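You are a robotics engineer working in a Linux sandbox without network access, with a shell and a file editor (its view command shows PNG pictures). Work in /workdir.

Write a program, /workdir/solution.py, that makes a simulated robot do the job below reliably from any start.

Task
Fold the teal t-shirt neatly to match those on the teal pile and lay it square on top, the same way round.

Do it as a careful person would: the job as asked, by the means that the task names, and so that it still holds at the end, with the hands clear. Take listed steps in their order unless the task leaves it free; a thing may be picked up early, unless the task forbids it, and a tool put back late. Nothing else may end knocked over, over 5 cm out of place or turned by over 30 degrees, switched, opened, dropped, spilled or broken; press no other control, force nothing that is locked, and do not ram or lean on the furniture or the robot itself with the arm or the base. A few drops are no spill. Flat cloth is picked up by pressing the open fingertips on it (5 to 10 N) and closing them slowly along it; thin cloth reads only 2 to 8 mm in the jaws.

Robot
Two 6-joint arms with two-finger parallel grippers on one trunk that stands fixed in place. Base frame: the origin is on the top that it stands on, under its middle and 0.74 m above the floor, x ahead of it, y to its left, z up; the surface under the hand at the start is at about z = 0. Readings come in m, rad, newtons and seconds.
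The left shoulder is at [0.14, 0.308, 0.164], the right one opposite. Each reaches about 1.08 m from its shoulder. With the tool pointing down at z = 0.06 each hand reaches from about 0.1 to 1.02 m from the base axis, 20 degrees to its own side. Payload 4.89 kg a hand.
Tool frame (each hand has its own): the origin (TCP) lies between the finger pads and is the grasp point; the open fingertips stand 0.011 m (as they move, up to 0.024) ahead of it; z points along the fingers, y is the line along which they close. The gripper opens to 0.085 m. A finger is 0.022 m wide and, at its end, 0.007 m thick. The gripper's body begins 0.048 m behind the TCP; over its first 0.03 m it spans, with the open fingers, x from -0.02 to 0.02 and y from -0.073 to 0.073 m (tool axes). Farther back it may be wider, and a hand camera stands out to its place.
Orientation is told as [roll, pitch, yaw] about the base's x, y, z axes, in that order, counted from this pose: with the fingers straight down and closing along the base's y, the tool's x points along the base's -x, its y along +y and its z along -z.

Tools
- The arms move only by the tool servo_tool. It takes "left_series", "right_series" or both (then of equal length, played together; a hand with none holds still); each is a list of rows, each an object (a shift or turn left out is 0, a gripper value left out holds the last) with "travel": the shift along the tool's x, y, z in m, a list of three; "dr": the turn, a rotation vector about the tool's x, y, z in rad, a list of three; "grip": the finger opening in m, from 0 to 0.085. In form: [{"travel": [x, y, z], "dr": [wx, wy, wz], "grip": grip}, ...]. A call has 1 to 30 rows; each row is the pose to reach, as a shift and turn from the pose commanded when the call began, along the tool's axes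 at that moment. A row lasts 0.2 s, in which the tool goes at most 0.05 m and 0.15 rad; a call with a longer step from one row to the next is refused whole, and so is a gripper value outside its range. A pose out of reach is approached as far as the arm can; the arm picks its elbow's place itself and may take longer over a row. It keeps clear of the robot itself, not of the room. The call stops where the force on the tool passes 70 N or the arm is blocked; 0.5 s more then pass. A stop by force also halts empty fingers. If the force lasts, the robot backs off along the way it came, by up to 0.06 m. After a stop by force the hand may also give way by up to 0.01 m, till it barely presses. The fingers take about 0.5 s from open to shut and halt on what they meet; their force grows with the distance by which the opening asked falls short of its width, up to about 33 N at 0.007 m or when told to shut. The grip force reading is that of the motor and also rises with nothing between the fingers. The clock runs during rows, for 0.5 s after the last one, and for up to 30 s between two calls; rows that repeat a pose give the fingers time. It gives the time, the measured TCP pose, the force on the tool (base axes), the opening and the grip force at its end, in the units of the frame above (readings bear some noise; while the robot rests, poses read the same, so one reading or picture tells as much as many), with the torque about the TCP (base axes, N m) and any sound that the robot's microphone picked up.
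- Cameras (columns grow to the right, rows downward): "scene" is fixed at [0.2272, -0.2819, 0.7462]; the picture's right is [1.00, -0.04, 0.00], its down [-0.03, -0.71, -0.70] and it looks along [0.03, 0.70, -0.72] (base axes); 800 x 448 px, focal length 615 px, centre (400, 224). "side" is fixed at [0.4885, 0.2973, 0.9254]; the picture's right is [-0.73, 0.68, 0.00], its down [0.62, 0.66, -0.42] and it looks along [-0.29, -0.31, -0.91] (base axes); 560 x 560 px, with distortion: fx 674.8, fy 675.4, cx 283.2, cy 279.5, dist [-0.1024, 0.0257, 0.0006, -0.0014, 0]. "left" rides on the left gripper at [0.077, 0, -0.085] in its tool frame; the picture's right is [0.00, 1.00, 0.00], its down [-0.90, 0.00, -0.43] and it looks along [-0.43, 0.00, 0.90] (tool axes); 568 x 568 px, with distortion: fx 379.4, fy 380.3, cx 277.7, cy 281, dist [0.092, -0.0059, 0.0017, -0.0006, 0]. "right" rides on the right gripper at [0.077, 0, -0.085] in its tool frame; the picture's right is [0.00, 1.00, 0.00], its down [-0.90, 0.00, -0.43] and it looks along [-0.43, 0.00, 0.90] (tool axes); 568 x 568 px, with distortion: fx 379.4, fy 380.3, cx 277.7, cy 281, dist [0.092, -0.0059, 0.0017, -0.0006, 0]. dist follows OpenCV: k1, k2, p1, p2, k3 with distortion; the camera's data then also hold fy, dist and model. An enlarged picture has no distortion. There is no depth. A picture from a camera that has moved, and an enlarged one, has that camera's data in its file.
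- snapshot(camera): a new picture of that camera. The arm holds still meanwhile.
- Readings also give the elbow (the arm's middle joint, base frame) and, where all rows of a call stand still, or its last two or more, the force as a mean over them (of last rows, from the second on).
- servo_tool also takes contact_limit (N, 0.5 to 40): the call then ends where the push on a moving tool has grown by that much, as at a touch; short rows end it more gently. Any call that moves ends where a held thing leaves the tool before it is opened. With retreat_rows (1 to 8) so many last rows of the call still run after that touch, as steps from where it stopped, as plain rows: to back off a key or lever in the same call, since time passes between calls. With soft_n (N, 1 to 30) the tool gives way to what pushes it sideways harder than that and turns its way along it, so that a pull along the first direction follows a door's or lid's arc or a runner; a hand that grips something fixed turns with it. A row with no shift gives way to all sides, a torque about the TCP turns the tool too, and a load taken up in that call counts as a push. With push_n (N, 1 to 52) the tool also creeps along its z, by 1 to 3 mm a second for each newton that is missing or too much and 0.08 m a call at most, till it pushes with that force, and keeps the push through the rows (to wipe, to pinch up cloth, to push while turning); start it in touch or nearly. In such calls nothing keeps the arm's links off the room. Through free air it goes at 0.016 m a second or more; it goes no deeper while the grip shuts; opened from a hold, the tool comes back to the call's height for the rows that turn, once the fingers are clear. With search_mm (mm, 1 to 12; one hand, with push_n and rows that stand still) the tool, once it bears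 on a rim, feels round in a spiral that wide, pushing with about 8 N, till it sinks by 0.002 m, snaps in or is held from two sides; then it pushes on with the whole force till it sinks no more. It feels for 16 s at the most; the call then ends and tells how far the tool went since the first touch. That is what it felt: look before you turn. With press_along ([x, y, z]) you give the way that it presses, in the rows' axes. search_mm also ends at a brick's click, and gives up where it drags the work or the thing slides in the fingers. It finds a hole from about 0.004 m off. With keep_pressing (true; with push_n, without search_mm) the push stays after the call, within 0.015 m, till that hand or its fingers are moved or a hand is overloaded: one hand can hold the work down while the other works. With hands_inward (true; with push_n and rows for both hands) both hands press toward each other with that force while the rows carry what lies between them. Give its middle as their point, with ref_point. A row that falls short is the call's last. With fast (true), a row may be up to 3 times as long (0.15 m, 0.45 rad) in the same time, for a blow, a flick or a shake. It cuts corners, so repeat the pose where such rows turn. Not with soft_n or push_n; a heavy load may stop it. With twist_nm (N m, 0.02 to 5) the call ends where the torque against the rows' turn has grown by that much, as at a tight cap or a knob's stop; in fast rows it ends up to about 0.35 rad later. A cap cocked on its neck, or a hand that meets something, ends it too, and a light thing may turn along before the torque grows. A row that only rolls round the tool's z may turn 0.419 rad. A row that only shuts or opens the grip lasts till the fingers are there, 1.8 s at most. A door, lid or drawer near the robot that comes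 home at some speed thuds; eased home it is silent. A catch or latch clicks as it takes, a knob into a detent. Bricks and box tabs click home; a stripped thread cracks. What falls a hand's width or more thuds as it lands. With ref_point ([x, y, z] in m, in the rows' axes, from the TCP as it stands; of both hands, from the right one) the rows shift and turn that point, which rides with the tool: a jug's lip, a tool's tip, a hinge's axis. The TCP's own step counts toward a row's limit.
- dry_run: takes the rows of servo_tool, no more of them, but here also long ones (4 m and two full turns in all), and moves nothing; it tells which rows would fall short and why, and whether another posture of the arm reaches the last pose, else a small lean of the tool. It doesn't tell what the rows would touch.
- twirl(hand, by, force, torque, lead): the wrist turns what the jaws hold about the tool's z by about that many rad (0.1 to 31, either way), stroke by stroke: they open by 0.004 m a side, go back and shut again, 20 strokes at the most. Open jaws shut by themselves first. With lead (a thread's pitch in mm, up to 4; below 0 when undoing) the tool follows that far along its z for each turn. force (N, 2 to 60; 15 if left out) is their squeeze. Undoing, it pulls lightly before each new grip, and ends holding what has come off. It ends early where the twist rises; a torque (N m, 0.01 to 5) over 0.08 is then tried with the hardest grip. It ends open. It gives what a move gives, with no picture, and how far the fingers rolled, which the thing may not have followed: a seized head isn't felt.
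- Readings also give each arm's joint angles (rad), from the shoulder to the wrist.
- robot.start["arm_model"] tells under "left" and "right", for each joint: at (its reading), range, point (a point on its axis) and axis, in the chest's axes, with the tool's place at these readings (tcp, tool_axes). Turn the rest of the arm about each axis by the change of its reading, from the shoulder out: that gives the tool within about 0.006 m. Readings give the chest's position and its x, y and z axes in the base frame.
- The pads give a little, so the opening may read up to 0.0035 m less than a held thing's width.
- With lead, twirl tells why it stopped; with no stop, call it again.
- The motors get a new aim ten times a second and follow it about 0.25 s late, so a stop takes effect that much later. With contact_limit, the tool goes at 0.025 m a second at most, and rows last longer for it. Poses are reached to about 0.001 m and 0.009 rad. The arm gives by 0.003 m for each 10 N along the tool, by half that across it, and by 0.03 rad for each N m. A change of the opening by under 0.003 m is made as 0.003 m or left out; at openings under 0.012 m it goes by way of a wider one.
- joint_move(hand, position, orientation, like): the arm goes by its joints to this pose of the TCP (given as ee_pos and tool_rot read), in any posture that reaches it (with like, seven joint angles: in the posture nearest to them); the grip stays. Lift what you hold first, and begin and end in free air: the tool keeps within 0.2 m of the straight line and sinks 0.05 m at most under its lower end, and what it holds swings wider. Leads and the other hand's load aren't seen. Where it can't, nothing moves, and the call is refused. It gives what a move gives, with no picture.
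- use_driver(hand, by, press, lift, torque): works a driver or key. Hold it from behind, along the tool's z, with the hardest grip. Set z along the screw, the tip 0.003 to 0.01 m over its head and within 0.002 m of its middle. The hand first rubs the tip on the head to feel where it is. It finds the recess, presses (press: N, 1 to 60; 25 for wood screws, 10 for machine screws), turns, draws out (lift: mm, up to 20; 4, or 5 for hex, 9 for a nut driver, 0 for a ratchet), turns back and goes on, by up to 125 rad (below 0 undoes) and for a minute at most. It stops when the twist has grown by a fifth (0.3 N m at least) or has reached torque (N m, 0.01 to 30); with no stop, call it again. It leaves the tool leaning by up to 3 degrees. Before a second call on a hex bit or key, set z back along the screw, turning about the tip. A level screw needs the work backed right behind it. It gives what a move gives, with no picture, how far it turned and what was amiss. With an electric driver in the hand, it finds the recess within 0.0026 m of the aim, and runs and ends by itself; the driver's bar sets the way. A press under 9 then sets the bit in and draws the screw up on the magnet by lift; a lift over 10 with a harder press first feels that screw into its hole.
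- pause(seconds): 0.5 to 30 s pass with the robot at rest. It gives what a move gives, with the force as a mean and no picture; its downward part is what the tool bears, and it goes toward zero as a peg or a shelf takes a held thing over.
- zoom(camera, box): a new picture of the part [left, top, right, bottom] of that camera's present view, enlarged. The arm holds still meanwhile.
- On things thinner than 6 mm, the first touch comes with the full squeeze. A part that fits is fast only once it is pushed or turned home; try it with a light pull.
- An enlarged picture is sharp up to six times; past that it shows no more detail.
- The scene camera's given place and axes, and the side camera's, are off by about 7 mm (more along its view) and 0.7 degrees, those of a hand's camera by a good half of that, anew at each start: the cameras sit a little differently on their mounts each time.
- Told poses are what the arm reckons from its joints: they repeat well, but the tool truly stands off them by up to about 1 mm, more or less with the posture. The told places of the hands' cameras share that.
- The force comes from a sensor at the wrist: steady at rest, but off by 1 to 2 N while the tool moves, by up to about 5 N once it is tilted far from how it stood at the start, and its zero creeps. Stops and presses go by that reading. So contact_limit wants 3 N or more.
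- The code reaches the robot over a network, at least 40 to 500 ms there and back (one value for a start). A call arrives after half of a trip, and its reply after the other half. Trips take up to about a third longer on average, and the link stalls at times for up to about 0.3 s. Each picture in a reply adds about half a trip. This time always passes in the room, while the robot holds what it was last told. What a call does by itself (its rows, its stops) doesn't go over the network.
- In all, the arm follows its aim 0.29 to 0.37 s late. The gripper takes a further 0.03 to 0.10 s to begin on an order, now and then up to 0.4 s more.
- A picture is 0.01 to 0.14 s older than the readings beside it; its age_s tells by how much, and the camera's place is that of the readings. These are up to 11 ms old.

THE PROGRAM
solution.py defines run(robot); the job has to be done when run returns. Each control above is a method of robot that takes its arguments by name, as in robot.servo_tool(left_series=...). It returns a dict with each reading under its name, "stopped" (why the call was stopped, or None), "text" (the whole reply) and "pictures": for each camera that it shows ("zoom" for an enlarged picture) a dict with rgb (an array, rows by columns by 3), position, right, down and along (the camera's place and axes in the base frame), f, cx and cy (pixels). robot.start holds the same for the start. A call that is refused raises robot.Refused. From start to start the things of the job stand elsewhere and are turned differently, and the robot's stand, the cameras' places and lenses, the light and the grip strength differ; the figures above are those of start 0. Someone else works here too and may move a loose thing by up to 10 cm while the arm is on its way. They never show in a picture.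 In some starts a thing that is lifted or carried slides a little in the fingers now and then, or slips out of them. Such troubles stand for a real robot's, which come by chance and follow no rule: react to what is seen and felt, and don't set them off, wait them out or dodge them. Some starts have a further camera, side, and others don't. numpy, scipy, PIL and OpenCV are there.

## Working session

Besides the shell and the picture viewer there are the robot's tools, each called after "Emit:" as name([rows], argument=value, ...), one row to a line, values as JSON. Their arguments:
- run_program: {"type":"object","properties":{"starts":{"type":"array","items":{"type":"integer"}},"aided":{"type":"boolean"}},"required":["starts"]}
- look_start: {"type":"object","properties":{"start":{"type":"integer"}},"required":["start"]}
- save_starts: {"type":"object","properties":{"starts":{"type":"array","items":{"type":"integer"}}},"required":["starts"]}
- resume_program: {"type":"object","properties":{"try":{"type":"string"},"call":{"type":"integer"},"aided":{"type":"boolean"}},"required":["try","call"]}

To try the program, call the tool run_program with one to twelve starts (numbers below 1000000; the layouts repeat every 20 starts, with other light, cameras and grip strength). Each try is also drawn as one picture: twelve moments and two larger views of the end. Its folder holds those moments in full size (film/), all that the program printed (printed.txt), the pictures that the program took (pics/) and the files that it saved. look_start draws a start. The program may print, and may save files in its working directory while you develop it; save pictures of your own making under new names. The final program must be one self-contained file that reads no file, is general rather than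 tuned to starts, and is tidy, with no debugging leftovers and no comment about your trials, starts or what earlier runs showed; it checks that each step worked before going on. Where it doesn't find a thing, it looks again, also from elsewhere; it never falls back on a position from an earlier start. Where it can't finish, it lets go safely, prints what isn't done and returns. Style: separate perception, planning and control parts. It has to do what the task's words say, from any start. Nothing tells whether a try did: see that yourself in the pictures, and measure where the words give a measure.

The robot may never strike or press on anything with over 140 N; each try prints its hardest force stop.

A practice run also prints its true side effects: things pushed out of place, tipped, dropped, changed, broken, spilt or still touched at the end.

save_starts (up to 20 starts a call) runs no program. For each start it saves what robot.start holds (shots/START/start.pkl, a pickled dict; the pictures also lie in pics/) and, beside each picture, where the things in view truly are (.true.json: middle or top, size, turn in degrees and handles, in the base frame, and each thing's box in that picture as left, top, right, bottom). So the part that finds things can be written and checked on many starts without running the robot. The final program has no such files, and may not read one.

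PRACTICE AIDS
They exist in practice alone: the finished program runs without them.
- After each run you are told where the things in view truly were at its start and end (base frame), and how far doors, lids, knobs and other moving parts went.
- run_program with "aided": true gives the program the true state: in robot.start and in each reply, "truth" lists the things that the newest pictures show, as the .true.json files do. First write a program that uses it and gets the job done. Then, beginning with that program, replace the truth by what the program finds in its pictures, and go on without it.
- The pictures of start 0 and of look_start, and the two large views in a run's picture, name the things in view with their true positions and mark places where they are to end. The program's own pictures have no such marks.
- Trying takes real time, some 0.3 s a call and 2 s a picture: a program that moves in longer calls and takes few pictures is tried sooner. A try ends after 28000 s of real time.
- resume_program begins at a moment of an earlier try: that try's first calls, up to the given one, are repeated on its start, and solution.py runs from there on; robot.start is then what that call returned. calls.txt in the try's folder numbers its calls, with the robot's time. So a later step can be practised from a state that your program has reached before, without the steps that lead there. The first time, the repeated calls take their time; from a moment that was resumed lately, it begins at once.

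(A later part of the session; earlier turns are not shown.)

```bash
cd /workdir; cat dev/src/planner.py dev/src/job.py; cat dev/exp8.py dev/common.py
```

```text
from moves import *


class Setback(Exception):
    """A step cannot be done, or did not go as planned."""


def note(*words):
    pass


class Planner:
    """Turns what was seen into plans that begin where the hands are."""

    CAMERA = np.array([0.077, 0.0, -0.096])
    CAMERA_AXES = np.array([[0.0, 1.0, 0.0], [-0.903, 0.0, -0.43], [-0.43, 0.0, 0.903]]).T
    LEFT_PARKS = [dict(at=(0.36, 0.62, 0.40), yaw=-1.3, pitch=-0.8), dict(at=(0.5, 0.47, 0.55), yaw=0, pitch=-0.5),
                  dict(at=(0.0, 0.85, 0.45), yaw=1.8, pitch=-0.3)]

    def __init__(self, cell, poses, can_follow):
        self.cell, self.poses, self.can_follow, self.wall, self.pile = cell, poses, can_follow, cell.wall, None

    def choose(self, build, *choices, enough=0.0, first=None):
        """The cheapest plan over all combinations of choices; one that costs less than enough ends the search."""
        def attempt(choice, ahead):
            return self.cell.plan(build(Moves(self.cell, self.poses, ahead), *choice)), choice

        def workable(plan, choice):
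            note("plan", build.__name__, plan, choice, self.cell)
            return plan.margin > 0.02 or self.can_follow(plan)

        options = []
        for choice in itertools.product(*choices):
            options.append(attempt(choice, first))
            if options[-1][0].cost < enough and workable(*options[-1]):
                return options[-1][0]
        best = min(options, key=lambda option: option[0].cost)[1]
        options += [attempt(best, h) for h in HANDS if h != first]
        options = sorted((option for option in options if option[0].margin > -0.012), key=lambda option: option[0].cost)
        for plan, choice in options[:8]:
            if plan.cost >= enough and workable(plan, choice):
                return plan
        if not options or options[0][0].margin < 0:
            raise Setback("the arms have no room")
        return options[0][0]

    def yaws(self, grasps, turns):
        """For each grasp, one of the two yaws that make it."""
        return {h: self.cell.yaw_choices(h, grasp.anchor, grasp.angle)[turn] for (h, grasp), turn in zip(grasps.items(), turns)}

    # Where things go

    def free_from(self, x):
        """The least y at which cloth that lies beyond an x stays clear of the pile."""
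        outline = self.pile.world(traced([*rectangle(FOLDED, 0.03), -FOLDED / 2 - 0.03]))
        return outline[outline[:, X] > x, Y].max(initial=-0.3)

    def beside_pile(self, shirt, outline, margin):
        """Moves a placement to the left till an outline is clear of the pile."""
        while (np.abs(self.pile.local(shirt.world(traced(outline)))) < FOLDED / 2 + margin).all(1).any():
            shirt = Placement(shirt.origin + (0, 0.005), shirt.angle)
        return shirt

    def layout(self):
        """Where the shirt is to lie face down: its collar to the right and one crease near the wall."""
        return self.beside_pile(Placement((min(self.wall - 0.065, 0.62) - FOLDED[0] / 2, -0.12), np.pi / 2), HALF_SHIRT, 0.02)

    def diagonal(self):
        """Where the right hand is to lay its sleeve down when the shirt is doubled along a diagonal."""
        sleeve = np.array([min(self.wall - 0.05, 0.64), -0.2])
        shirt = Placement(sleeve + (-0.222, 0.114), 0.77)
        outline = np.vstack([mirrored(SLEEVE[:2]), COLLAR, SLEEVE])
        return sleeve + self.beside_pile(shirt, outline, 0.015).origin - shirt.origin

    # Looking

    def viewpoint(self, hand, region, other=None, yaws=(0, -0.35, 0.35, -0.7, 0.7), shift=(0, 0), lowest=0.51):
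        """Goal from which a hand's camera best sees places on the table; other is the other hand's goal."""
        middle = np.r_[(region.min(0) + region.max(0)) / 2, 0]
        grid = np.array(list(itertools.product(np.arange(-3, 4) * 0.04, np.arange(lowest, 0.72, 0.05),
                                               np.arange(-3, 7) * 0.1, yaws)))
        back, height, pitch, yaw = grid.T
        cameras = middle + np.c_[shift[X] - back, np.full_like(back, shift[Y]), height]
        axes = tool_axes(np.c_[0 * yaw, pitch, yaw])
        tips = np.c_[cameras - axes @ self.CAMERA, 0 * yaw, pitch, yaw, np.full_like(yaw, OPEN)]
        local = (np.c_[region, np.zeros(len(region))] - cameras[:, None]) @ (axes @ self.CAMERA_AXES)
        across, down = local[..., 0] / local[..., 2], local[..., 1] / local[..., 2]
        beyond = np.max([np.abs(across) - 0.66, -0.66 - down, down - 0.1, 0 * down], axis=(0, 2))
        room, ends = self.cell.margins(hand, tips_to_tcp(tips), np.zeros(len(tips)))
        if other is not None:
            others = self.cell.arms[HANDS[hand == LEFT]].solve(tips_to_tcp(np.array([other])))[2]
            room = np.minimum(room, np.minimum(self.cell.between(ends, others), self.cell.between(others, ends)))
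        cost = 30 * beyond + 6 * (back / height) ** 2 + 2 * height + 0.3 * yaw ** 2 + 300 * np.maximum(0.03 - room, 0)
        best = tips[cost.argmin()]
        return dict(at=best, firm=60, load=0)

    def look(self, shirt_region, pile_region, shift=(0, 0)):
        """The left camera goes over the shirt, the right one over the pile."""
        left = self.viewpoint(LEFT, shirt_region, shift=shift)
        goals = {LEFT: left, RIGHT: self.viewpoint(RIGHT, pile_region, left["at"])}

        def look(moves):
            return moves.travel(goals).to({})

        return self.choose(look)

    def peek(self, shift):
        place = self.pile.world((shift[1], -shift[0])) if shift[1] == 0 else self.pile.origin + shift
        place[X] = min(place[X], self.wall - 0.16)
        yaw = heading(place - self.pile.origin)

        def look(moves, z, pitch):
            moves.surcharge = 100 * z
            return moves.travel({RIGHT: dict(at=(*place, z), yaw=yaw, pitch=pitch, firm=60), LEFT: {**self.LEFT_PARKS[1], "firm": 1}}).to({})

        return self.choose(look, (0.12, 0.2), (0.6, 0.4))

    def glance(self, yaw, height):
        """Both cameras look at the table ahead of them, turned by a yaw."""
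        regions = [(self.wall - 0.2, y) + rectangle((0.1, 0.1)) for y in (0.2, -0.2)]
        left = self.viewpoint(LEFT, regions[0], yaws=(yaw,), lowest=height)
        goals = {LEFT: left, RIGHT: self.viewpoint(RIGHT, regions[1], left["at"], yaws=(yaw,), lowest=height)}

        def look(moves):
            return moves.travel(goals).to({})

        return self.choose(look)

    # Unfolding

    def trail(self, moves, y, yaw):
        """The right hand hangs the shirt at a y and trails its lowest corner onto the table."""
        x = min(self.wall - 0.2, 0.46)
        moves.to({RIGHT: dict(at=(x, y - 0.1, 0.45), yaw=(moves.at(RIGHT)[YAW] + yaw) / 2, pitch=-0.3),
                  LEFT: dict(at=(0.40, 0.66, 0.42), yaw=0, pitch=-0.2, firm=1)}, step=0.09, curved=True)
        moves.to({RIGHT: dict(at=(x, y, 0.62), yaw=yaw, pitch=-0.7)}, step=0.06).to({}, rows=2)
        moves.to({RIGHT: dict(at=(x, y - 0.12, 0.50))}, rows=4)
        view = self.viewpoint(LEFT, (x, y - 0.05) + rectangle((0.22, 0.3)), yaws=(-0.4,), lowest=0.41)
        return moves.to({RIGHT: dict(at=(x, y - 0.38, 0.36), pitch=-0.4), LEFT: view}, rows=7, step=0.08).to({})

    def hang(self, tip, angle, surface=0.0):
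        """The right hand picks the shirt up by a tip that points along a heading, and trails it."""
        across = angle + np.pi / 2
        grasp = Grasp(tip - TUNE["tip_in"] * direction(angle) - 0.025 * direction(across), across, *TUNE["A"], surface)

        def hang(moves, y, yaw, park):
            moves.surcharge = 60 * (0.3 - y) + 2 * abs(yaw - 1.5)
            moves.pinch({RIGHT: grasp}, {RIGHT: yaw}, {LEFT: {**park, "roll": 0, "firm": 1}}).pause_here()
            moves.to({RIGHT: dict(at=(*(moves.at(RIGHT)[:2] + (0.44, 0.1)) / 2, 0.2))}, step=0.07)
            return self.trail(moves, y, TUNE["turn"][0])

        return self.choose(hang, (0.28, 0.2, 0.12), self.cell.yaw_choices(RIGHT, tip, across), self.LEFT_PARKS, first=LEFT)

    def hang_again(self, yaw):
        def again(moves, y):
            moves.surcharge = 60 * (0.3 - y)
            return self.trail(moves, y, yaw)

        return self.choose(again, (0.28, 0.2, 0.12))

    def take_tail(self, tip, angle):
        """The left hand takes the trailing corner, and both hands hold the shirt up, still slack."""
        grasp, held = Grasp(tip - 0.03 * direction(angle), angle, *TUNE["B"]), tcp_to_tips(self.poses[RIGHT])
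        span = np.clip(np.hypot(np.linalg.norm(grasp.anchor - held[:2]), held[Z]), 0.3, 0.5)
        note("span", span)
        x, y = self.diagonal()

        def take(moves, yaw):
            moves.surcharge = 5 * abs(yaw - angle + np.pi / 2 + 0.5)
            moves.pinch({LEFT: grasp}, {LEFT: yaw}).to({LEFT: dict(z=0.12)}, step=0.06)
            return moves.to({LEFT: dict(at=(x - 0.25, y + span, 0.4), yaw=yaw + wrap(np.pi / 2 - angle), pitch=0),
                             RIGHT: dict(at=(x - 0.25, y, 0.4), pitch=-0.4, yaw=0.7)}, step=0.06)

        return self.choose(take, self.cell.yaw_choices(LEFT, tip, angle))

    def lay_diagonal(self):
        """Lays the taut shirt out, doubled along the line between the hands; the right one lets go and looks."""
        x, y = self.diagonal()

        def lay(moves):
            moves.to({h: dict(at=(x - 0.35, moves.at(h)[Y], 0.34), load=0.3) for h in HANDS}, rows=4).to({})
            moves.to({h: dict(at=(x, moves.at(h)[Y], 0.02), pitch=-0.2, load=0) for h in HANDS}, rows=10)
            moves.let_go([RIGHT], -np.pi / 2)
            region = np.array([(x, y), (x - 0.3, y + 0.08), (x - 0.38, y + 0.35), (x - 0.1, y + 0.45)])
            return moves.travel({RIGHT: self.viewpoint(RIGHT, region, moves.at(LEFT))}).to({})

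        return self.choose(lay)

    def put_down(self, hand):
        """One hand lays what it holds on the free part of the table, the held part to the left."""
        x, other = min(self.wall - 0.2, 0.46), HANDS[hand == LEFT]
        y = max(self.free_from(x - 0.12) + 0.08, 0.0)

        def down(moves, yaw, park):
            moves.to({other: dict(grip=OPEN, load=0)}, rows=2).travel({other: {**park, "roll": 0, "firm": 1}})
            moves.to({hand: dict(z=max(moves.at(hand)[Z], 0.3), roll=0, load=0, firm=1)}, step=0.06)
            moves.to({hand: dict(at=(x, y, 0.52), yaw=yaw, pitch=-0.4)}, step=0.06, curved=True).to({}, rows=2)
            moves.to({hand: dict(at=(x, y + 0.12, 0.16))}, step=0.06)
            moves.to({hand: dict(at=(x, y + 0.3, 0.016), pitch=0)}, rows=5)
            return moves.let_go([hand], np.pi / 2)

        parks = self.LEFT_PARKS if hand == RIGHT else [dict(at=(0.35, -0.45, 0.45), yaw=0, pitch=0)]
        return self.choose(down, (0.35, 0.0, 0.8), parks)

    def open_hands(self):
        def release(moves):
            moves.to({h: dict(grip=0.05) for h in HANDS}, rows=3)
            return moves.to({h: dict(z=max(moves.at(h)[Z], Moves.HOVER), roll=0) for h in HANDS})

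        return self.choose(release)

    # Folding

    def lay_and_fold_side(self, by_sleeve, by_hem, side):
        """Hangs the shirt by one side, lays it toward the wall and folds that side over.
        by_hem is None where the left hand already holds the hem corner."""
        sleeve, hem = np.array(TUNE["c_sleeve"]), np.array(HEM) - ((0.03, 0.02) if by_hem else (0.021, 0.021))
        anchors = {LEFT: hem, RIGHT: sleeve}
        shirts = {h: shirt for h, shirt in zip(HANDS, (by_hem, by_sleeve)) if shirt}
        outward = {LEFT: np.pi / 2, **{h: shirt.angle + side * np.pi / 2 for h, shirt in shirts.items()}}
        goal = self.layout()
        ends = {h: goal.world(anchors[h] * (-1, 1)) for h in HANDS}
        ends[LEFT][Y] += TUNE["spread"]
        ends[RIGHT][X] += TUNE["c_lead"]
        lengths = {LEFT: hem[0] + HALF_WIDTH, RIGHT: sleeve[0] + TIP[0]}
        rise, top = sleeve[0] - hem[0], lengths[RIGHT] + TUNE["top"]
        heights = {LEFT: (top - rise + TUNE["tilt"], TUNE["bottom"]), RIGHT: (top, TUNE["bottom"] + rise)}
        crease = goal.origin[X] + TUNE["shift"] + FOLDED[0] / 2
        facing = np.pi if side > 0 else 0.0

        def lay(moves, skew, lag, *turns):
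            moves.surcharge = 300 * (TUNE["drag"] - lag) + 30 * skew
            grasps = {h: Grasp(shirt.world(anchors[h] * (side, 1)), outward[h] + (h == RIGHT) * side * (skew + TUNE["c_skew"]), *TUNE["CS" if h == RIGHT else "C"]) for h, shirt in shirts.items()}
            moves.pinch(grasps, self.yaws(grasps, turns), {LEFT: dict(roll=moves.lean(LEFT, -np.pi / 2, 0.4))})
            yaws = {h: moves.at(h)[YAW] + wrap(facing - outward[h]) for h in HANDS}
            starts = {h: np.r_[ends[h] - (lengths[h] + lag, TUNE["drift"]), heights[h][0]] for h in HANDS}
            moves.to({h: dict(z=0.08, pitch=0) for h in HANDS}, rows=2).pause_here()
            moves.to({h: dict(at=(0.38, starts[h][Y], starts[h][Z] - 0.1), yaw=yaws[h], roll=0) for h in HANDS}, step=0.07, turn=0.2)
            moves.to({h: dict(at=(0.34, *starts[h][1:] + (0, 0.02)), load=lengths[h]) for h in HANDS}, rows=3)
            moves.to({h: dict(at=starts[h] + (0.02, 0, 0.01)) for h in HANDS}, step=0.04)
            moves.to({h: dict(at=starts[h]) for h in HANDS}, rows=2).pause_here()
            moves.drag(ends, lengths, 0.0, heights, lag, leans=(0, TUNE["c_lean"]), drift=TUNE["drift"])
            flaps = {h: anchors[h][0] - FOLDED[0] / 2 - TUNE["bulge"] for h in HANDS}
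            for share, arch in ((0.5, 0.9), (0.85, 0.55), (1, 0)):
                moves.to({h: dict(at=(crease - share * flaps[h], ends[h][Y], 0.012 + arch * flaps[h])) for h in HANDS}, rows=2, step=0.06)
            return moves.to({}).pause_here().let_go(HANDS, np.pi, TUNE["c_brush"])

        return self.choose(lay, (0, 0.5), (TUNE["drag"], 0.035, 0.015, 0.0), *[(0, 1)] * len(shirts), enough=30)

    def fold_near_side(self, shirt, crease):
        """Pulls the open side straight and folds it over, parallel to the far crease."""
        sleeve, hem = np.array(TUNE["sleeve"]), np.array(HEM) - (TUNE["side_in"], 0.02)
        anchors = {LEFT: shirt.hem.world(hem), RIGHT: shirt.sleeve.world(sleeve)}
        collar = crease.local(shirt.collar.origin)
        width = 0.8 * FOLDED[0] + 0.4 * collar[0]
        straight = {h: crease.local(anchors[h]) for h in HANDS}
        flat = np.array([collar[0], straight[LEFT][1] - hem[1]]) + sleeve
        straight[RIGHT] += TUNE["unpleat"] * (flat - straight[RIGHT]) - (0, TUNE["extra"])
        note("unpleat", flat - crease.local(anchors[RIGHT]), "width", width)
        ends = {h: crease.world((2 * width - straight[h][0] + TUNE["bulge"], straight[h][1])) for h in HANDS}
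        outward = crease.angle + np.pi / 2
        grasps = {h: Grasp(anchors[h], outward, *TUNE["D"]) for h in HANDS}

        def fold(moves, lean, *turns):
            moves.surcharge = 50 * (0.45 - lean)
            moves.pinch(grasps, self.yaws(grasps, turns))
            moves.to({h: dict(at=(*crease.world(straight[h]), 0.02)) for h in HANDS}, step=0.015)
            return moves.fold(ends, outward, 0.014, 7, lean).to({}).pause_here().let_go(HANDS, outward + np.pi)
< truncated lines 269-296 >
...s(leans[0] - leans[1]), TUNE["steady"]
            anchors = {h: np.array([side * flip * TUNE["corner_u"], TUNE["corner_in"] - edge]) for h, side in zip(HANDS, (-1, 1))}
            grasps = {h: Grasp(box.world(anchors[h]), outward, *TUNE["F"], surface) for h in HANDS}
            yaws = self.yaws(grasps, turns)
            moves.pinch(grasps, yaws)
            apart = {h: anchors[h] + (np.sign(anchors[h][0]) * TUNE["apart"], 0) for h in HANDS}
            for z in np.array([0.25, 0.5, 0.75, 1.0]) * (top + 0.02):
                moves.to({h: dict(at=(*box.world(apart[h] + (0, 0.8 * sag(z, length))), surface + z), roll=0) for h in HANDS}, rows=2)
            moves.pause_here(lifted=True)
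            ends = {h: pile.world(apart[h] * (flip, 1) - (0, TUNE["ahead"])) for h in HANDS}
            first = np.mean([moves.at(h)[:2] for h in HANDS], 0)
            last = np.mean([ends[h] for h in HANDS], 0) - (length - late) * direction(forward)
            bend = (first + last) / 2 + (0.1, 0)
            for share in np.linspace(0, 1, 15)[1:]:
                eased = (1 - np.cos(np.pi * share)) / 2
                middle = (1 - eased) ** 2 * first + 2 * eased * (1 - eased) * bend + eased ** 2 * last
                turned = turn * min(1.25 * eased, 1)
                frame = Placement(middle, box.angle + turned)
                moves.to({h: dict(at=(*frame.world((apart[h][0], 0)), PILE_HEIGHT + top + 0.02 * np.sin(np.pi * share)),
                                  yaw=yaws[h] + turned, load=length,
                                  roll=moves.lean(h, pile.angle - turn + turned, leans[0] * eased, yaws[h] + turned)) for h in HANDS}, step=0.08)
            moves.to({}).pause_here()
            moves.drag(ends, dict.fromkeys(HANDS, length), forward, dict.fromkeys(HANDS, (top, TUNE["low"])), -late,
                       PILE_HEIGHT, -np.array(leans), 9)
            return moves.to({}).pause_here().let_go(HANDS, forward, TUNE["f_brush"])

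        return self.choose(lay, TUNE["late"] + np.array([0, 0.015, 0.03, 0.045]), [(0.4, 0.45), (0.7, 0.45), (0.4, 0.15)], (1, 0), (1, 0), enough=120)
from planner import *

HEAP, HALF, STRIP, PACKET = range(4)


class Job:
    """Looks, decides what the shirt needs next, and has it done."""

    STEPS = 24
    EDGE_HEIGHTS = (0.005, 0.005, 0.007, 0.012)

    def __init__(self, robot):
        self.robot, self.driver = robot, Driver(robot)
        wall = min(filter(None, (table_edges(View(robot.start["pictures"][h]))[0] for h in HANDS)), default=0.6)
        self.planner = Planner(Cell(robot.start, wall), self.driver.poses, self.driver.can_follow)
        self.region = np.array([[0.14, -0.1], [0.14, 0.5], [0.58, -0.1], [0.58, 0.5]])
        self.stage, self.offsets = HEAP, None

    # Moving

    def holds(self, hand):
        return self.driver.poses[hand][GRIP] == 0 and self.driver.opening(hand) > 0.0008

    def perform(self, plan, blob=None):
        """Plays a plan. Before a pinch the cloth must still lie as in blob; shut fingers must hold some."""
        for piece in plan.pieces:
            trouble = self.driver.play(piece.poses, **piece.options)
            if trouble:
                raise Setback(trouble)
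            for hand in HANDS:
                if piece.poses[hand][-1, GRIP] == 0 and not piece.options and not self.holds(hand):
                    raise Setback(f"the {hand} hand holds nothing")
            for hand in piece.watch if blob and TUNE["watch"] else ():
                change = mismatch(blob, self.view(hand, "near"), self.driver.poses[hand][:2])
                note("mismatch", hand, change)
                if change > 0.5:
                    raise Setback("the shirt has moved")
            for hand in HANDS if piece.lifted else ():
                self.view(hand, "lifted")
            note("piece")

    def pull_taut(self):
        """Moves the left hand away from the right one till the cloth pulls; returns their distance."""
        poses = {h: np.repeat(self.driver.poses[h][None], 24, 0) for h in HANDS}
        poses[LEFT][:, Y] += np.linspace(0.005, 0.12, 24)
        self.driver.play(poses, contact_limit=3.0)
        for hand in HANDS:
            self.driver.poses[hand][GRIP] = 0
        return np.linalg.norm(np.subtract(*(tcp_to_tips(self.driver.poses[h])[:3] for h in HANDS)))

    def let_go(self):
        """Frees both hands, laying down first whatever hangs from them."""
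        high = [h for h in HANDS if self.holds(h) and self.driver.poses[h][Z] > 0.12]
        if high:
            self.stage = HEAP
            self.perform(self.planner.put_down(high[0]))
        elif any(self.driver.poses[h][GRIP] < 0.03 for h in HANDS):
            self.perform(self.planner.open_hands())

    # Looking

    def view(self, hand, tag):
        self.robot.tag = tag
        return View(self.robot.snapshot(camera=hand)["pictures"][hand], self.offsets[hand])

    def calibrate(self):
        """Finds how the hand cameras sit from a few views of the table."""
        shots = [(hand, self.robot.start["pictures"][hand]) for hand in HANDS]
        self.robot.tag = "cal"
        for yaw, height in ((0.9, 0.3), (0, 0.55), (-0.9, 0.36)):
            self.perform(self.planner.glance(yaw, height))
            shots += [(hand, self.robot.snapshot(camera=hand)["pictures"][hand]) for hand in HANDS]
        self.offsets = camera_offsets(shots, self.planner.wall)
        note("offsets", self.offsets[LEFT] * 1000, self.offsets[RIGHT] * 1000)

    def pile_region(self):
        pile = self.planner.pile
        return pile.world(rectangle(FOLDED, 0.04)) if pile else np.array([[0.1, -0.55], [0.1, 0], [0.55, -0.55], [0.55, 0]])

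    def locate_pile(self):
        """Finds the pile anew. Where the shirt hides a part of it, its last place is kept."""
        found = [find_folded(blob) for blob in teal_blobs(self.view(RIGHT, "pile"), 0.035) if blob.cut_off < 0.01]
        found = [pile for pile in found if pile and pile.score > 0.8]
        if found:
            self.planner.pile = max(found, key=lambda pile: pile.score)
            note("pile", self.planner.pile.origin, np.degrees(wrap(self.planner.pile.angle + np.pi / 2)), self.planner.pile.score)
        return bool(found)

    def shirt_in(self, hand, tag):
        blobs = teal_blobs(self.view(hand, tag), self.EDGE_HEIGHTS[self.stage], self.planner.pile.world(rectangle(FOLDED, 0.015)))
        return blobs[0] if blobs else None

    def survey(self):
        """Looks from above till the pile is known and the whole shirt is in view."""
        blob = None
        for shift in ((0, 0), (0, 0), (0, -0.2), (0, 0.2), (0.15, 0), (-0.1, 0)):
            wanted = self.pile_region() + (shift if self.planner.pile is None else (0, 0))
            self.perform(self.planner.look(self.region + (shift if blob is None else (0, 0)), wanted))
            self.locate_pile()
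            blob = self.planner.pile and self.shirt_in(LEFT, f"shirt{self.stage}")
            if blob:
                self.region = blob.surroundings(0.03 if blob.cut_off < 0.01 else 0.1)
                if blob.cut_off < 0.01:
                    return blob
        if not blob:
            raise Setback("the shirt is not to be seen" if self.planner.pile else "the pile is not to be seen")
        return blob

    # Steps

    def pick_tip(self, blob):
        """A sleeve's tip if one shows, else the tip that lies most freely on the table."""
        shirt, side = find_sleeve(blob)
        if shirt.score > 0.8:
            return shirt.world(np.multiply(TIP, (side, 1))), shirt.angle + side * 1.3
        self.perform(self.planner.look(self.region, self.pile_region(), (0, 0.25 if blob.centre[Y] < 0.3 else -0.2)))
        tips = flat_tips(blob, self.shirt_in(LEFT, "aside") or blob)
        if not tips:
            raise Setback("the shirt shows no corner")
        return tips[0]

    def unfold(self, blob):
        """Opens the heap out between a sleeve and the opposite hem corner, and folds its first side."""
        self.perform(self.planner.hang(*self.pick_tip(blob)), blob)
        for yaw in (*TUNE["turn"][1:], None):
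            tail = self.shirt_in(LEFT, "tail")
            if not tail or not tail.tips():
                raise Setback("no corner trails on the table")
            x = self.driver.poses[RIGHT][X]
            tip = max(tail.tips(), key=lambda t: t[0][Y] - 0.3 * abs(t[0][X] - x))
            note("tail", *tip, np.array(corner_marks(tail, *tip)))
            if yaw is None or corner_lies_open(tail, *tip):
                break
            self.perform(self.planner.hang_again(yaw))
        self.perform(self.planner.take_tail(*tip))
        span = self.pull_taut()
        note("taut", span)
        if not 0.44 < span < 0.62:
            raise Setback("the hands do not hold opposite corners")
        self.perform(self.planner.lay_diagonal())
        blob = self.shirt_in(RIGHT, "diag")
        shirt, side = find_sleeve(blob) if blob else (None, 0)
        note("sleeve", shirt.origin, shirt.angle, shirt.score, side)
        if shirt is None or shirt.score < 0.75:
            self.perform(self.planner.put_down(LEFT))
            raise Setback("no sleeve lies open")
        if side < 0:
            raise Setback("the sleeve is in the wrong hand")
        self.fold_first_side(blob, shirt, None, side)

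    def fold_first_side(self, blob, by_sleeve, by_hem, side):
        self.perform(self.planner.lay_and_fold_side(by_sleeve, by_hem, side), blob)
        self.stage = HALF
        self.region = self.planner.layout().world([(-0.12, -0.03), (-0.12, 0.51), (0.2, 0.51), (0.3, 0.11)])

    def advance(self, blob):
        """Does the next step for the shirt as it lies; True once it is on the pile."""
        box, size = bounding_box(blob, np.pi / 2)
        face_down = not blob.shows_print()
        note("box", self.stage, box.origin, box.angle, box.score, size, face_down)
        if self.stage >= PACKET and face_down and is_packet(box, size, TUNE["lax"]):
            box, width = centred(blob, box, size)
            note("packet", box.origin, box.angle, width)
            self.perform(self.planner.lay_on_pile(box, size, collar_edge(blob, box, TUNE["corner_u"])), blob)
            return True
        if self.stage >= STRIP and face_down and is_strip(box, size, TUNE["lax"]):
            box, width = centred(blob, box, size)
            note("strip", box.origin, box.angle, width, *hem_corners(blob, box, size))
            self.stage, self.region = PACKET, box.world(rectangle(FOLDED, 0.03) + (0, (FOLDED[1] - size[1]) / 2))
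            self.perform(self.planner.fold_hem(box, size, hem_corners(blob, box, size)), blob)
            return False
        shirt = max((OpenSide(blob, side) for side in (1, -1)), key=lambda s: s.found + s.whole.score + 0.2 * (s.side > 0 and face_down))
        note("side", shirt.side, shirt.found, np.array([shirt.whole.score, shirt.collar.score, shirt.sleeve.score, shirt.hem.score, shirt.span]))
        if shirt.found:
            crease = far_crease(blob, shirt, TUNE["lax"]) if self.stage >= HALF and face_down and shirt.side > 0 else None
            if crease:
                self.stage, self.region = STRIP, crease.world(rectangle((FOLDED[0], LENGTH), 0.03) + (FOLDED[0] / 2, LENGTH / 2))
                self.perform(self.planner.fold_near_side(shirt, crease), blob)
            else:
                self.fold_first_side(blob, shirt.sleeve, shirt.hem, shirt.side)
            return False
        self.stage = HEAP
        self.unfold(blob)
        return False

    def inspect(self):
        self.perform(self.planner.look(self.region, self.pile_region()))
        self.view(RIGHT, "piled")
        for shift in (0.3, 0), (0.15, 0.3):
            self.perform(self.planner.peek(shift))
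            self.view(RIGHT, "oblique")
        return True

    def work(self):
        for _ in range(self.STEPS):
            try:
                if self.offsets is None:
                    self.calibrate()
                if self.advance(self.survey()) and self.inspect():
                    return True
            except Setback as trouble:
                note("SETBACK", trouble)
                print("Starting this step over:", trouble)
                self.let_go()
        return False
from common import *
C0=dict(c_sleeve=(0.225,0.108),CS=(0.05,0.002,8),spread=-0.01); C1={}; C2=dict(c_sleeve=(0.195,0.09),CS=(0.065,0.002,8),c_brush=0.05)
C3=dict(c_sleeve=(0.18,0.08),CS=(0.05,0.002,8),c_skew=-0.25,c_brush=0.05); C4=dict(spread=-0.012,c_lead=0.015); C5=dict(spread=0.004,drag=0.075)
LD=dict(D=(0.04,0.004,0)); E2=dict(E=(0.05,0.004,8),hem_in=0.027); E3=dict(hem_spread=0.004,E=(0.04,0.004,9))
F2=dict(low=0.026,ahead=0.018,f_brush=0.05); F3=dict(corner_in=0.045,F=(0.063,0.007,8),hem_short=0.05)
V={2:{**C0,**E2},3:{**C0,**F2},7:{**C1},10:{**C1,**LD,**E3},11:{**C2,**F3},1:{**C2,**LD,**E2},17:{**C3,**E3,**F2},5:{**C3},
   18:{**C4,**LD,**F3},8:{**C4,**E3},19:{**C5,**E2,**F2},15:{**C5,**LD}}
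def run(robot):
    j,s=begin(robot,lambda k:{'setbacks':0,'tmax':175,'lax':2.0,**V.get(k%20,{})})
    guarded(j,j.work)
"""dev scaffolding: logging notes, resumed jobs"""
import sys,time,traceback,pickle,os
sys.path[:0]=['/workdir/dev','/workdir/dev/src']
import job,moves,planner,numpy as np
from job import *
from spy import Spy,log
from dbg import explain
BASE=dict(moves.TUNE); J=[None]; SET=[0]
class Abort(Exception): pass
def note(*w):
    if w[0]=='plan':
        _,name,plan,choice,cell=w
        if name!='look' or plan.margin<0.015: log('  plan',name,'cost %.0f margin %.3f'%(plan.cost,plan.margin),[c if not isinstance(c,(float,np.floating)) else round(float(c),3) for c in choice if not isinstance(c,dict)],'cpu %.1f'%time.process_time())
        if plan.margin<0.003: explain(cell,plan,0.003,log)
    elif w[0]=='piece':
        if moves.TUNE['spy']:
            for h in HANDS: J[0].view(h,'spy'+h[0])
    else: log('  #',*w)
    if w[0]=='SETBACK':
        SET[0]+=1
        if SET[0]>moves.TUNE.get('setbacks',2): raise Abort('too many setbacks')
    if J[0].robot.t>moves.TUNE.get('tmax',210): raise Abort('out of time')
job.note=planner.note=note
def begin(robot,var,resumed=False):
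    s=Spy(robot); v=var(s.k) if callable(var) else var.get(s.k,{}); moves.TUNE.update(BASE); moves.TUNE.update(v); SET[0]=0; log('start',s.k,v,time.strftime('%H:%M:%S'))
    if resumed:
        st=pickle.load(open(f'/workdir/shots/{s.k%20}/start.pkl','rb')); s.start={**st,**{a:b for a,b in robot.start.items() if a!='pictures'}}
    j=J[0]=job.Job(s)
    if getattr(robot,'fake',None) is True: robot.job=j; moves.TUNE.update(setbacks=0,watch=False)
    log('wall',j.planner.wall); return j,s
def guarded(j,f):
    try: log('DONE',f())
    except (job.Setback,Abort) as e:
        log('ABORT',e); print('abort',e)
        for h in job.HANDS: j.view(h,'fail')
    except Exception: log(traceback.format_exc()); print('crash')
```

```bash
cd /workdir; sed -n 262,300p dev/src/planner.py; cat dev/spy.py dev/fake.py dev/allfake.sh dev/piled.py; cat runs/011_start35/log.txt | tail -40
```

```text
        grasps = {h: Grasp(anchors[h], outward, *TUNE["D"]) for h in HANDS}

        def fold(moves, lean, *turns):
            moves.surcharge = 50 * (0.45 - lean)
            moves.pinch(grasps, self.yaws(grasps, turns))
            moves.to({h: dict(at=(*crease.world(straight[h]), 0.02)) for h in HANDS}, step=0.015)
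            return moves.fold(ends, outward, 0.014, 7, lean).to({}).pause_here().let_go(HANDS, outward + np.pi)

        return self.choose(fold, (0.45, 0.25, 0.1), (0, 1), (0, 1))

    def fold_hem(self, box, size, corners):
        """Folds the hem up to just short of the collar; corners are the hem's, in the box's axes."""
        anchors = [corner - (np.sign(corner[0]) * TUNE["hem_u"], TUNE["hem_in"]) for corner in corners]
        crease = (np.mean(anchors, 0)[1] + TUNE["hem_short"] + TUNE["hem_in"] - 0.03 - size[1] / 2) / 2

        def fold(moves, skew, lean, order, *turns):
            moves.surcharge = 50 * (0.45 - lean) + 40 * skew
            places = dict(zip(HANDS, anchors[::order]))
            grasps = {h: Grasp(box.world(places[h]), box.angle + (h == RIGHT) * skew * np.sign(places[h][0]), *TUNE["E"]) for h in HANDS}
            moves.pinch(grasps, self.yaws(grasps, turns))
            ends = {h: box.world((places[h][0] + np.sign(places[h][0]) * TUNE["hem_spread"], 2 * crease - places[h][1])) for h in HANDS}
            return moves.fold(ends, box.angle, 0.022, 12, lean).to({}).pause_here().let_go(HANDS, box.angle + np.pi)

        return self.choose(fold, (0, 0.4, 0.8), (0.45, 0.2), (1, -1), (0, 1), (0, 1), enough=35)

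    def lay_on_pile(self, box, size, edge, face_up=False, surface=0.0):
        """Takes the packet by its collar end, which lies edge from its middle, and lays it face up on the pile."""
        pile, outward, forward = self.pile, box.angle + np.pi, wrap(self.pile.angle + np.pi)
        flip = 1 if face_up else -1
        turn = wrap((forward if face_up else pile.angle) - outward)
        length = size[1] / 2 + edge - TUNE["corner_in"]
        top = length + 0.015

        def lay(moves, late, leans, *turns):
            moves.surcharge, moves.steadiness = 2000 * late + 40 * abs(leans[0] - leans[1]), TUNE["steady"]
            anchors = {h: np.array([side * flip * TUNE["corner_u"], TUNE["corner_in"] - edge]) for h, side in zip(HANDS, (-1, 1))}
            grasps = {h: Grasp(box.world(anchors[h]), outward, *TUNE["F"], surface) for h in HANDS}
            yaws = self.yaws(grasps, turns)
            moves.pinch(grasps, yaws)
"""development wrapper round the robot: logs calls to log.txt, keeps the truth, pickles pictures"""
import time,os,pickle,numpy as np
def log(*w):
    with open('log.txt','a') as f: print(*[np.round(x,3).tolist() if isinstance(x,(np.ndarray,float,np.floating)) else x for x in w],file=f)
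class Spy:
    def __init__(s,robot):
        s.r=robot; s.start=robot.start; s.Refused=robot.Refused; s.n=0; s.t=robot.start.get('time',0); s.truth=robot.start.get('truth'); s.tag='pic'
        s.k=int(os.getcwd().split('start')[-1].split('_')[0]); s.last=robot.start
    def shirt(s):
        for t in s.truth or []:
            if t['name']=='teal t-shirt': return t
    def __getattr__(s,name):
        def f(**k):
            t=time.time(); s.n+=1
            if getattr(s.r,'fake',None) is True: s.r.tag=s.tag
            r=getattr(s.r,name)(**k)
            if r.get('truth'): s.truth=r['truth']
            msg=f"[{s.n} {name[:5]}] {time.time()-t:.0f}s"
            if 'left_ee_pos' in r:
                n=len(k.get('left_series') or k.get('right_series') or [])
                msg+=f" n{n} sim {r['time']-s.t:.1f} t={r['time']} "+' '.join(f"{h[0]} {np.round(r[h+'_ee_pos'],3).tolist()} {np.round(r[h+'_tool_rot'],1).tolist()} F{r[h+'_contact_force']} o{r[h+'_opening']}" for h in('left','right')).replace(', ',',')
                s.t=r['time']; s.last=r
                if r['stopped']: msg+='\n     !! STOP '+r['stopped'][:160]
                for l in r['text'].split('\n'):
                    if 'out of reach' in l or 'sound' in l or 'heard' in l: msg+='\n     !! '+l[:200]
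            if name=='dry_run': msg+=' '+r['text'][:200].replace('\n',' | ')
            for c,p in r.get('pictures',{}).items():
                pickle.dump({'pic':p,'truth':r.get('truth'),'reading':{a:b for a,b in s.last.items() if a not in('pictures',)}},open(f'{s.n:03d}_{s.tag}.pkl','wb')); msg+=f' {s.tag}'
                sh=s.shirt()
                if sh and r.get('truth'): msg+=' '+str({a:b for a,b in sh.items() if a not in('name','box','corners')}).replace(', ',',').replace("'",'')
            log(msg)
            return r
        return f
"""kinematic stand-in for the robot with drawn pictures of an ideal shirt"""
import sys,os,pickle,json,glob,numpy as np,cv2
sys.path[:0]=['/workdir/dev','/workdir/dev/src']
from shapes import *
from motion import tcp_to_tips
class Refused(Exception): pass
PILES={0:(0.231,-0.193,-65),1:(0.285,-0.275,-70),2:(0.359,-0.25,-118),3:(0.276,-0.252,-80),4:(0.31,-0.231,-91),5:(0.302,-0.407,-94),6:(0.297,-0.156,-64),7:(0.317,-0.326,-72),8:(0.22,-0.18,-93),9:(0.318,-0.351,-117),10:(0.216,-0.146,-84),11:(0.292,-0.238,-99),12:(0.34,-0.42,-95),13:(0.281,-0.236,-66),14:(0.304,-0.284,-109),15:(0.185,-0.202,-68),16:(0.3,-0.27,-90),17:(0.22,-0.141,-107),18:(0.422,-0.403,-62),19:(0.267,-0.168,-83)}
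class Fake:
    Refused=Refused; fake=True
    def __init__(s,k):
        s.k=k; s.start=pickle.load(open(f'/workdir/shots/{k}/start.pkl','rb')); s.t=0
        s.p={h:np.array(s.start[h+'_ee_pos']) for h in HANDS}; s.R={h:tool_axes(s.start[h+'_tool_rot']) for h in HANDS}; s.o={h:.085 for h in HANDS}
        s.heap=None
        for f in glob.glob(f'/workdir/shots/{k}/pics/*.true.json'):
            for t in json.load(open(f))['things']:
                if t['name']=='teal t-shirt': s.heap=t
        s.released={}
    def servo_tool(s,left_series=None,right_series=None,fast=False,**k):
        for h,rows in(('left',left_series),('right',right_series)):
            if rows is None: continue
            assert len(rows)<=30; n=len(rows); p0,R0=s.p[h],s.R[h]
            for r in rows[:12 if 'contact_limit' in k else None]:
                p=p0+R0@r['travel']; R=R0@Rotation.from_rotvec(r['dr']).as_matrix(); m=3 if fast else 1
                assert np.linalg.norm(p-s.p[h])<=0.05*m and Rotation.from_matrix(s.R[h].T@R).magnitude()<=0.15*m
                if s.o[h]==0 and r.get('grip',0)>0: s.released[h]=s.p[h]+0.024*s.R[h][:,2]
                s.p[h],s.R[h]=p,R; s.o[h]=r.get('grip',s.o[h])
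        s.t+=0.2*n+0.8
        r={'stopped':'contact' if 'contact_limit' in k else None,'text':'','time':round(s.t,1)}
        for h in HANDS:
            r[h+'_ee_pos']=s.p[h].tolist(); r[h+'_tool_rot']=Rotation.from_matrix(s.R[h]@TOOL_DOWN).as_euler('xyz').tolist()
            r[h+'_opening']=max(0.004,round(s.o[h],3)); r[h+'_contact_force']=[0,0,0]
        return r
    def dry_run(s,**k): return {'text':'every row is in reach'}
    def shape(s):
        tips={h:(s.p[h]+0.024*s.R[h][:,2])[:2] for h in HANDS}; t=s.tag; w=FOLDED[0]/2
        if t in('shirt0','aside','cal') or not s.job.planner.pile:
            if s.heap: c,S=np.array(s.heap['centre'][:2]),np.array(s.heap['own_corners'][3][:2])
            else: c,S=np.array([.3,.15]),np.array([.25,.29])
            a=heading(S-c); return [c+(np.linalg.norm(S-c)+0.013 if i==0 else 0.09)*direction(a+i*np.pi/6) for i in range(12)]
        if t=='tail': return tips['right']+np.array([[.01,.40],[.07,.3],[.08,.1],[-.08,.1],[-.06,.32]])
        if t=='diag':
            S1,H2=s.released['right'][:2],tips['left']; a=heading(H2-S1)-np.arctan2(.17+.26,.45-.125)
            P=Placement(S1+(-0.222,0.114),0.77)
            return P.world([(-.273,.112),(-.163,.045)]+COLLAR+SLEEVE+FLANK[:2])
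        if t in('pile','piled','oblique'): return [(9,9),(9.1,9),(9,9.1)]
        g=s.job.planner.layout() if not hasattr(s,'g') else s.g; s.g=g
        if t=='shirt1': return g.world([(-w,.028)]+COLLAR+SLEEVE+FLANK[:2]+[(-w,LENGTH)])
        L=LENGTH if t=='shirt2' else 0.24
        return g.world([(-w,.02),(-.058,0),(.058,0),(w,.02),(w,L),(-w,L)])
    def snapshot(s,camera):
        p=dict(s.start['pictures'][camera]); R=s.R[camera]
        p.update(position=s.p[camera]+R@(.077,0,-.085),right=R@(0,1,0),down=R@(-.903,0,-.43),along=R@(-.43,0,.903)); im=np.zeros((568,568,3),np.uint8); im[:]=(170,160,130); p['rgb']=im
        v=View(p)
        def draw(poly,z,col): poly=traced(list(poly)+[poly[0]]); cv2.fillPoly(im,[np.int32(v.project(np.c_[poly,np.full(len(poly),z)])*16)],col,shift=4)
        x,y,a=PILES[s.k]; P=Placement((x,y),np.radians(a-90))
        draw(P.world(rectangle((.2,.232))),.035,(30,110,105)); draw(P.world(rectangle((.08,.05))+(0,.07)),.035,(200,200,190))
        if s.tag not in('pile','piled'): draw(np.array(s.shape()),.005,(30,110,105))
        return {'pictures':{camera:p}}
PILES.update({12:(0.341,-0.41,-103),16:(0.285,-0.274,-64),8:(0.22,-0.18,-100)})
if __name__=='__main__':
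    import importlib; m=importlib.import_module(sys.argv[1])
    for k in map(int,sys.argv[2:]):
        os.system(f'rm -rf /tmp/f_start{k}'); os.makedirs(f'/tmp/f_start{k}'); os.chdir(f'/tmp/f_start{k}'); m.run(Fake(k))
#!/bin/bash
# allfake.sh module starts...
m=$1; shift; cd /workdir/dev
printf "%s\n" "$@" | OMP_NUM_THREADS=1 xargs -P2 -n1 python fake.py $m >/dev/null
for k in "$@"; do echo "== $k $(grep -E '^  plan' /tmp/f_start$k/log.txt | awk '$6<0.012 || $2=="hang" || $4>60 {printf "%s:%s/%s", $2,$4,$6; for(i=7;i<=NF-2;i++) printf "%s",$i; printf " "}') $(tail -1 /tmp/f_start$k/log.txt | cut -c1-80)"; grep why /tmp/f_start$k/log.txt | cut -c7-190 | head -${WHY:-4}; done
"""piled.py N files: top-down view in the true pile's frame (collar up), with its outline and +-2.5 cm"""
import sys,pickle,cv2,numpy as np,re,os
sys.path[:0]=['/workdir/dev','/workdir/dev/src']
from shapes import *
from tops import montage
from fake import PILES
PILES.update({12:(0.341,-0.41,-103),16:(0.285,-0.274,-64)})
def img(f,z=0.055,c=0.0009):
    d=pickle.load(open(f,'rb')); k=int(re.search(r'start(\d+)',f).group(1)); x,y,a=PILES[k%20]
    for t in d['truth'] or []:
        if t['name'].startswith('folded') and t['centre'][2]>0.02: x,y,a=*t['centre'][:2],t['yaw']
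    P=Placement((x,y),np.radians(a-90)); u,dd=np.meshgrid(np.arange(-.16,.16,c),np.arange(-.175,.175,c))
    W=P.world(np.stack([u,dd],-1)); px=View(d['pic']).project(np.dstack([W,np.full_like(u,z)])).astype(np.float32)
    im=cv2.remap(d['pic']['rgb'],px[...,0],px[...,1],cv2.INTER_CUBIC); I=lambda p:(int((p[0]+.16)/c),int((p[1]+.175)/c))
    cv2.rectangle(im,I((-.1075,-.122)),I((.1075,.122)),(255,255,0),1)
    lab=f.replace('runs/','').replace('start','s').replace('.pkl','')
    for s in d['truth'] or []:
        if s['name']=='teal t-shirt':
            for q in s['own_corners']+[s['neck'],s['centre']]: cv2.circle(im,I(P.local(q[:2])),3,(255,0,0),1)
            lab+=' z%.3f'%s['top_z']
    cv2.putText(im,lab,(3,14),0,0.45,(255,0,0),1); return im
if __name__=='__main__': montage([img(f) for f in sys.argv[2:]],int(sys.argv[1]))
  # box 2 [0.489, 0.112] 1.513 0.89 [0.224, 0.467] True
  # strip [0.496, 0.111] 1.488 0.208 [0.103, 0.224] [-0.101, 0.235]
  plan fold cost 37 margin 0.022 [0, 0.45, -1, 0, 0] cpu 14.5
[58 servo] 8s n8 sim 9.1 t=130.6 l [0.586,0.342,0.134] [-0.1,0.0,-0.1] F[1.0,0.3,0.1] o0.0404 r [0.432,0.343,0.131] [-0.1,-0.5,-0.1] F[1.3,-1.7,2.0] o0.0396
[59 snaps] 2s near {centre: [0.492,0.095,0.008],top_z: 0.026,own_corners: [[0.456,0.33,0.016],[0.561,0.322,0.006],[0.466,-0.009,0.014],[0.524,-0.047,0.019]],lies_open: 0.52,neck: [0.469,-0.114,0.002]}
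  # mismatch left 0.0
[60 snaps] 2s near {centre: [0.492,0.095,0.008],top_z: 0.026,own_corners: [[0.456,0.33,0.016],[0.561,0.322,0.006],[0.466,-0.009,0.014],[0.524,-0.047,0.019]],lies_open: 0.52,neck: [0.469,-0.114,0.002]}
  # mismatch right 0.0
[61 servo] 7s n4 sim 3.3 t=133.9 l [0.587,0.342,0.028] [-0.1,-0.0,-0.1] F[0.4,0.8,0.1] o0.0404 r [0.432,0.342,0.028] [-0.1,-0.5,-0.1] F[1.4,-2.4,7.0] o0.04
[62 servo] 35s n11 sim 3.2 t=137.1 l [0.585,0.325,0.028] [-0.2,-0.0,-0.1] F[0.7,2.2,4.7] o0.0044 r [0.429,0.325,0.029] [-0.2,-0.5,-0.1] F[3.0,-1.8,5.7] o0.0036
[63 servo] 53s n15 sim 4.1 t=141.2 l [0.553,-0.094,0.045] [0.4,0.1,-0.1] F[-1.0,-0.3,0.8] o0.0032 r [0.396,-0.07,0.045] [0.4,-0.5,-0.1] F[-0.2,-1.5,2.2] o0.0036
[64 servo] 26s n7 sim 2.4 t=143.6 l [0.549,-0.136,0.103] [0.0,0.1,-0.1] F[0.6,0.4,-0.4] o0.0404 r [0.394,-0.112,0.103] [0.0,-0.4,-0.1] F[0.9,-1.0,0.8] o0.04
[65 servo] 3s n6 sim 2.5 t=146.1 l [0.546,-0.001,0.413] [-0.0,0.2,-0.0] F[0.4,-0.5,0.7] o0.0853 r [0.243,-0.181,0.413] [-0.0,0.2,0.4] F[-0.5,0.3,0.3] o0.0853
[66 snaps] 2s pile {centre: [0.484,0.01,0.013],top_z: 0.046,own_corners: [[0.422,-0.095,0.012],[0.526,-0.103,0.023],[0.466,-0.011,0.013],[0.523,-0.044,0.016]],lies_open: 0.28,neck: [0.469,-0.114,0.002]}
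  # pile [0.187, -0.202] -70.017 0.89
[67 snaps] 2s shirt3 {centre: [0.484,0.01,0.013],top_z: 0.046,own_corners: [[0.422,-0.095,0.012],[0.526,-0.103,0.023],[0.466,-0.011,0.013],[0.523,-0.044,0.016]],lies_open: 0.28,neck: [0.469,-0.114,0.002]}
  # box 3 [0.482, 0.001] 1.517 0.899 [0.222, 0.245] True
  # packet [0.484, 0.001] 1.485 0.214
  plan lay cost 103 margin 0.000 [0.0, (0.4, 0.45), 1, 1] cpu 15.0
      why right 44-46/63 [0.12, -0.31, 0.25, -0.4, 0.0, -1.22, 0.0] room 0.000 slack 0.15 wall 0.473 between 0.012 (10,10) [0.05, -0.86, 2.24, 1.0, 1.69, 1.29]
[68 dry_r] 1s every row is in reach
[69 dry_r] 1s every row is in reach
[70 dry_r] 1s every row is in reach
[71 servo] 3s n6 sim 5.3 t=151.4 l [0.397,-0.085,0.13] [0.1,-0.1,-0.1] F[0.0,1.4,0.4] o0.0732 r [0.56,-0.098,0.129] [0.1,0.4,-0.1] F[-1.6,0.4,-0.5] o0.0728
[72 snaps] 2s near {centre: [0.484,0.01,0.013],top_z: 0.046,own_corners: [[0.422,-0.095,0.012],[0.526,-0.103,0.023],[0.466,-0.011,0.013],[0.523,-0.044,0.016]],lies_open: 0.28,neck: [0.469,-0.114,0.002]}
  # mismatch left 0.0
[73 snaps] 2s near {centre: [0.484,0.01,0.013],top_z: 0.046,own_corners: [[0.422,-0.095,0.012],[0.526,-0.103,0.023],[0.466,-0.011,0.013],[0.523,-0.044,0.016]],lies_open: 0.28,neck: [0.469,-0.114,0.002]}
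  # mismatch right 0.0
[74 servo] 10s n4 sim 3.2 t=154.6 l [0.394,-0.085,0.025] [0.1,-0.3,-0.1] F[0.2,0.2,0.8] o0.0732 r [0.557,-0.099,0.022] [0.1,0.2,-0.1] F[-0.9,0.5,0.6] o0.0728
[75 servo] 45s n11 sim 3.2 t=157.8 l [0.395,-0.055,0.031] [0.3,-0.3,-0.1] F[-1.1,-1.6,7.6] o0.0084 r [0.562,-0.068,0.03] [0.3,0.2,-0.1] F[-2.3,-1.0,6.1] o0.0076
[76 servo] 50s n10 sim 3.1 t=160.9 l [0.405,0.096,0.234] [0.0,-0.3,-0.1] F[1.0,0.7,-0.3] o0.0076 r [0.575,0.081,0.235] [0.0,0.2,-0.1] F[-1.1,0.7,-0.8] o0.0076
[77 snaps] 7s lifted {centre: [0.49,0.091,0.136],top_z: 0.249,own_corners: [[0.429,0.086,0.227],[0.547,0.069,0.24],[0.471,0.088,0.16],[0.533,0.099,0.191]],lies_open: 0.07,neck: [0.482,0.074,0.21]}
[78 snaps] 9s lifted {centre: [0.49,0.092,0.135],top_z: 0.249,own_corners: [[0.429,0.086,0.227],[0.546,0.069,0.24],[0.471,0.089,0.159],[0.532,0.1,0.19]],lies_open: 0.07,neck: [0.482,0.074,0.21]}
[79 servo] 58s n15 sim 5.4 t=166.3 l [0.064,-0.155,0.254] [-0.4,-0.3,-1.2] F[1.9,-0.5,0.4] o0.0076 r [0.12,-0.311,0.253] [-0.4,0.0,-1.2] F[4.9,1.9,3.8] o0.0076
[80 servo] 18s n10 sim 1.3 t=167.6 l [0.086,-0.148,0.229] [-0.4,-0.3,-1.2] F[1.1,-1.2,0.4] o0.0076 r [0.126,-0.309,0.246] [-0.4,0.0,-1.2] F[1.0,0.5,4.7] o0.0072
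     !! right hand out of reach, approached as far as the arm can: row 1 (row 1: the arm would meet the robot's body; short by 0.024 m and 0.0 rad)
  # SETBACK left hand fell short
ABORT too many setbacks
[81 snaps] 7s fail {centre: [0.122,-0.234,0.152],top_z: 0.258,own_corners: [[0.084,-0.173,0.224],[0.104,-0.293,0.253],[0.114,-0.212,0.18],[0.134,-0.268,0.213]],lies_open: 0.1,neck: [0.08,-0.23,0.225]}
[82 snaps] 8s fail {centre: [0.122,-0.234,0.152],top_z: 0.258,own_corners: [[0.083,-0.173,0.224],[0.104,-0.293,0.253],[0.114,-0.212,0.18],[0.134,-0.268,0.213]],lies_open: 0.1,neck: [0.08,-0.23,0.226]}
```

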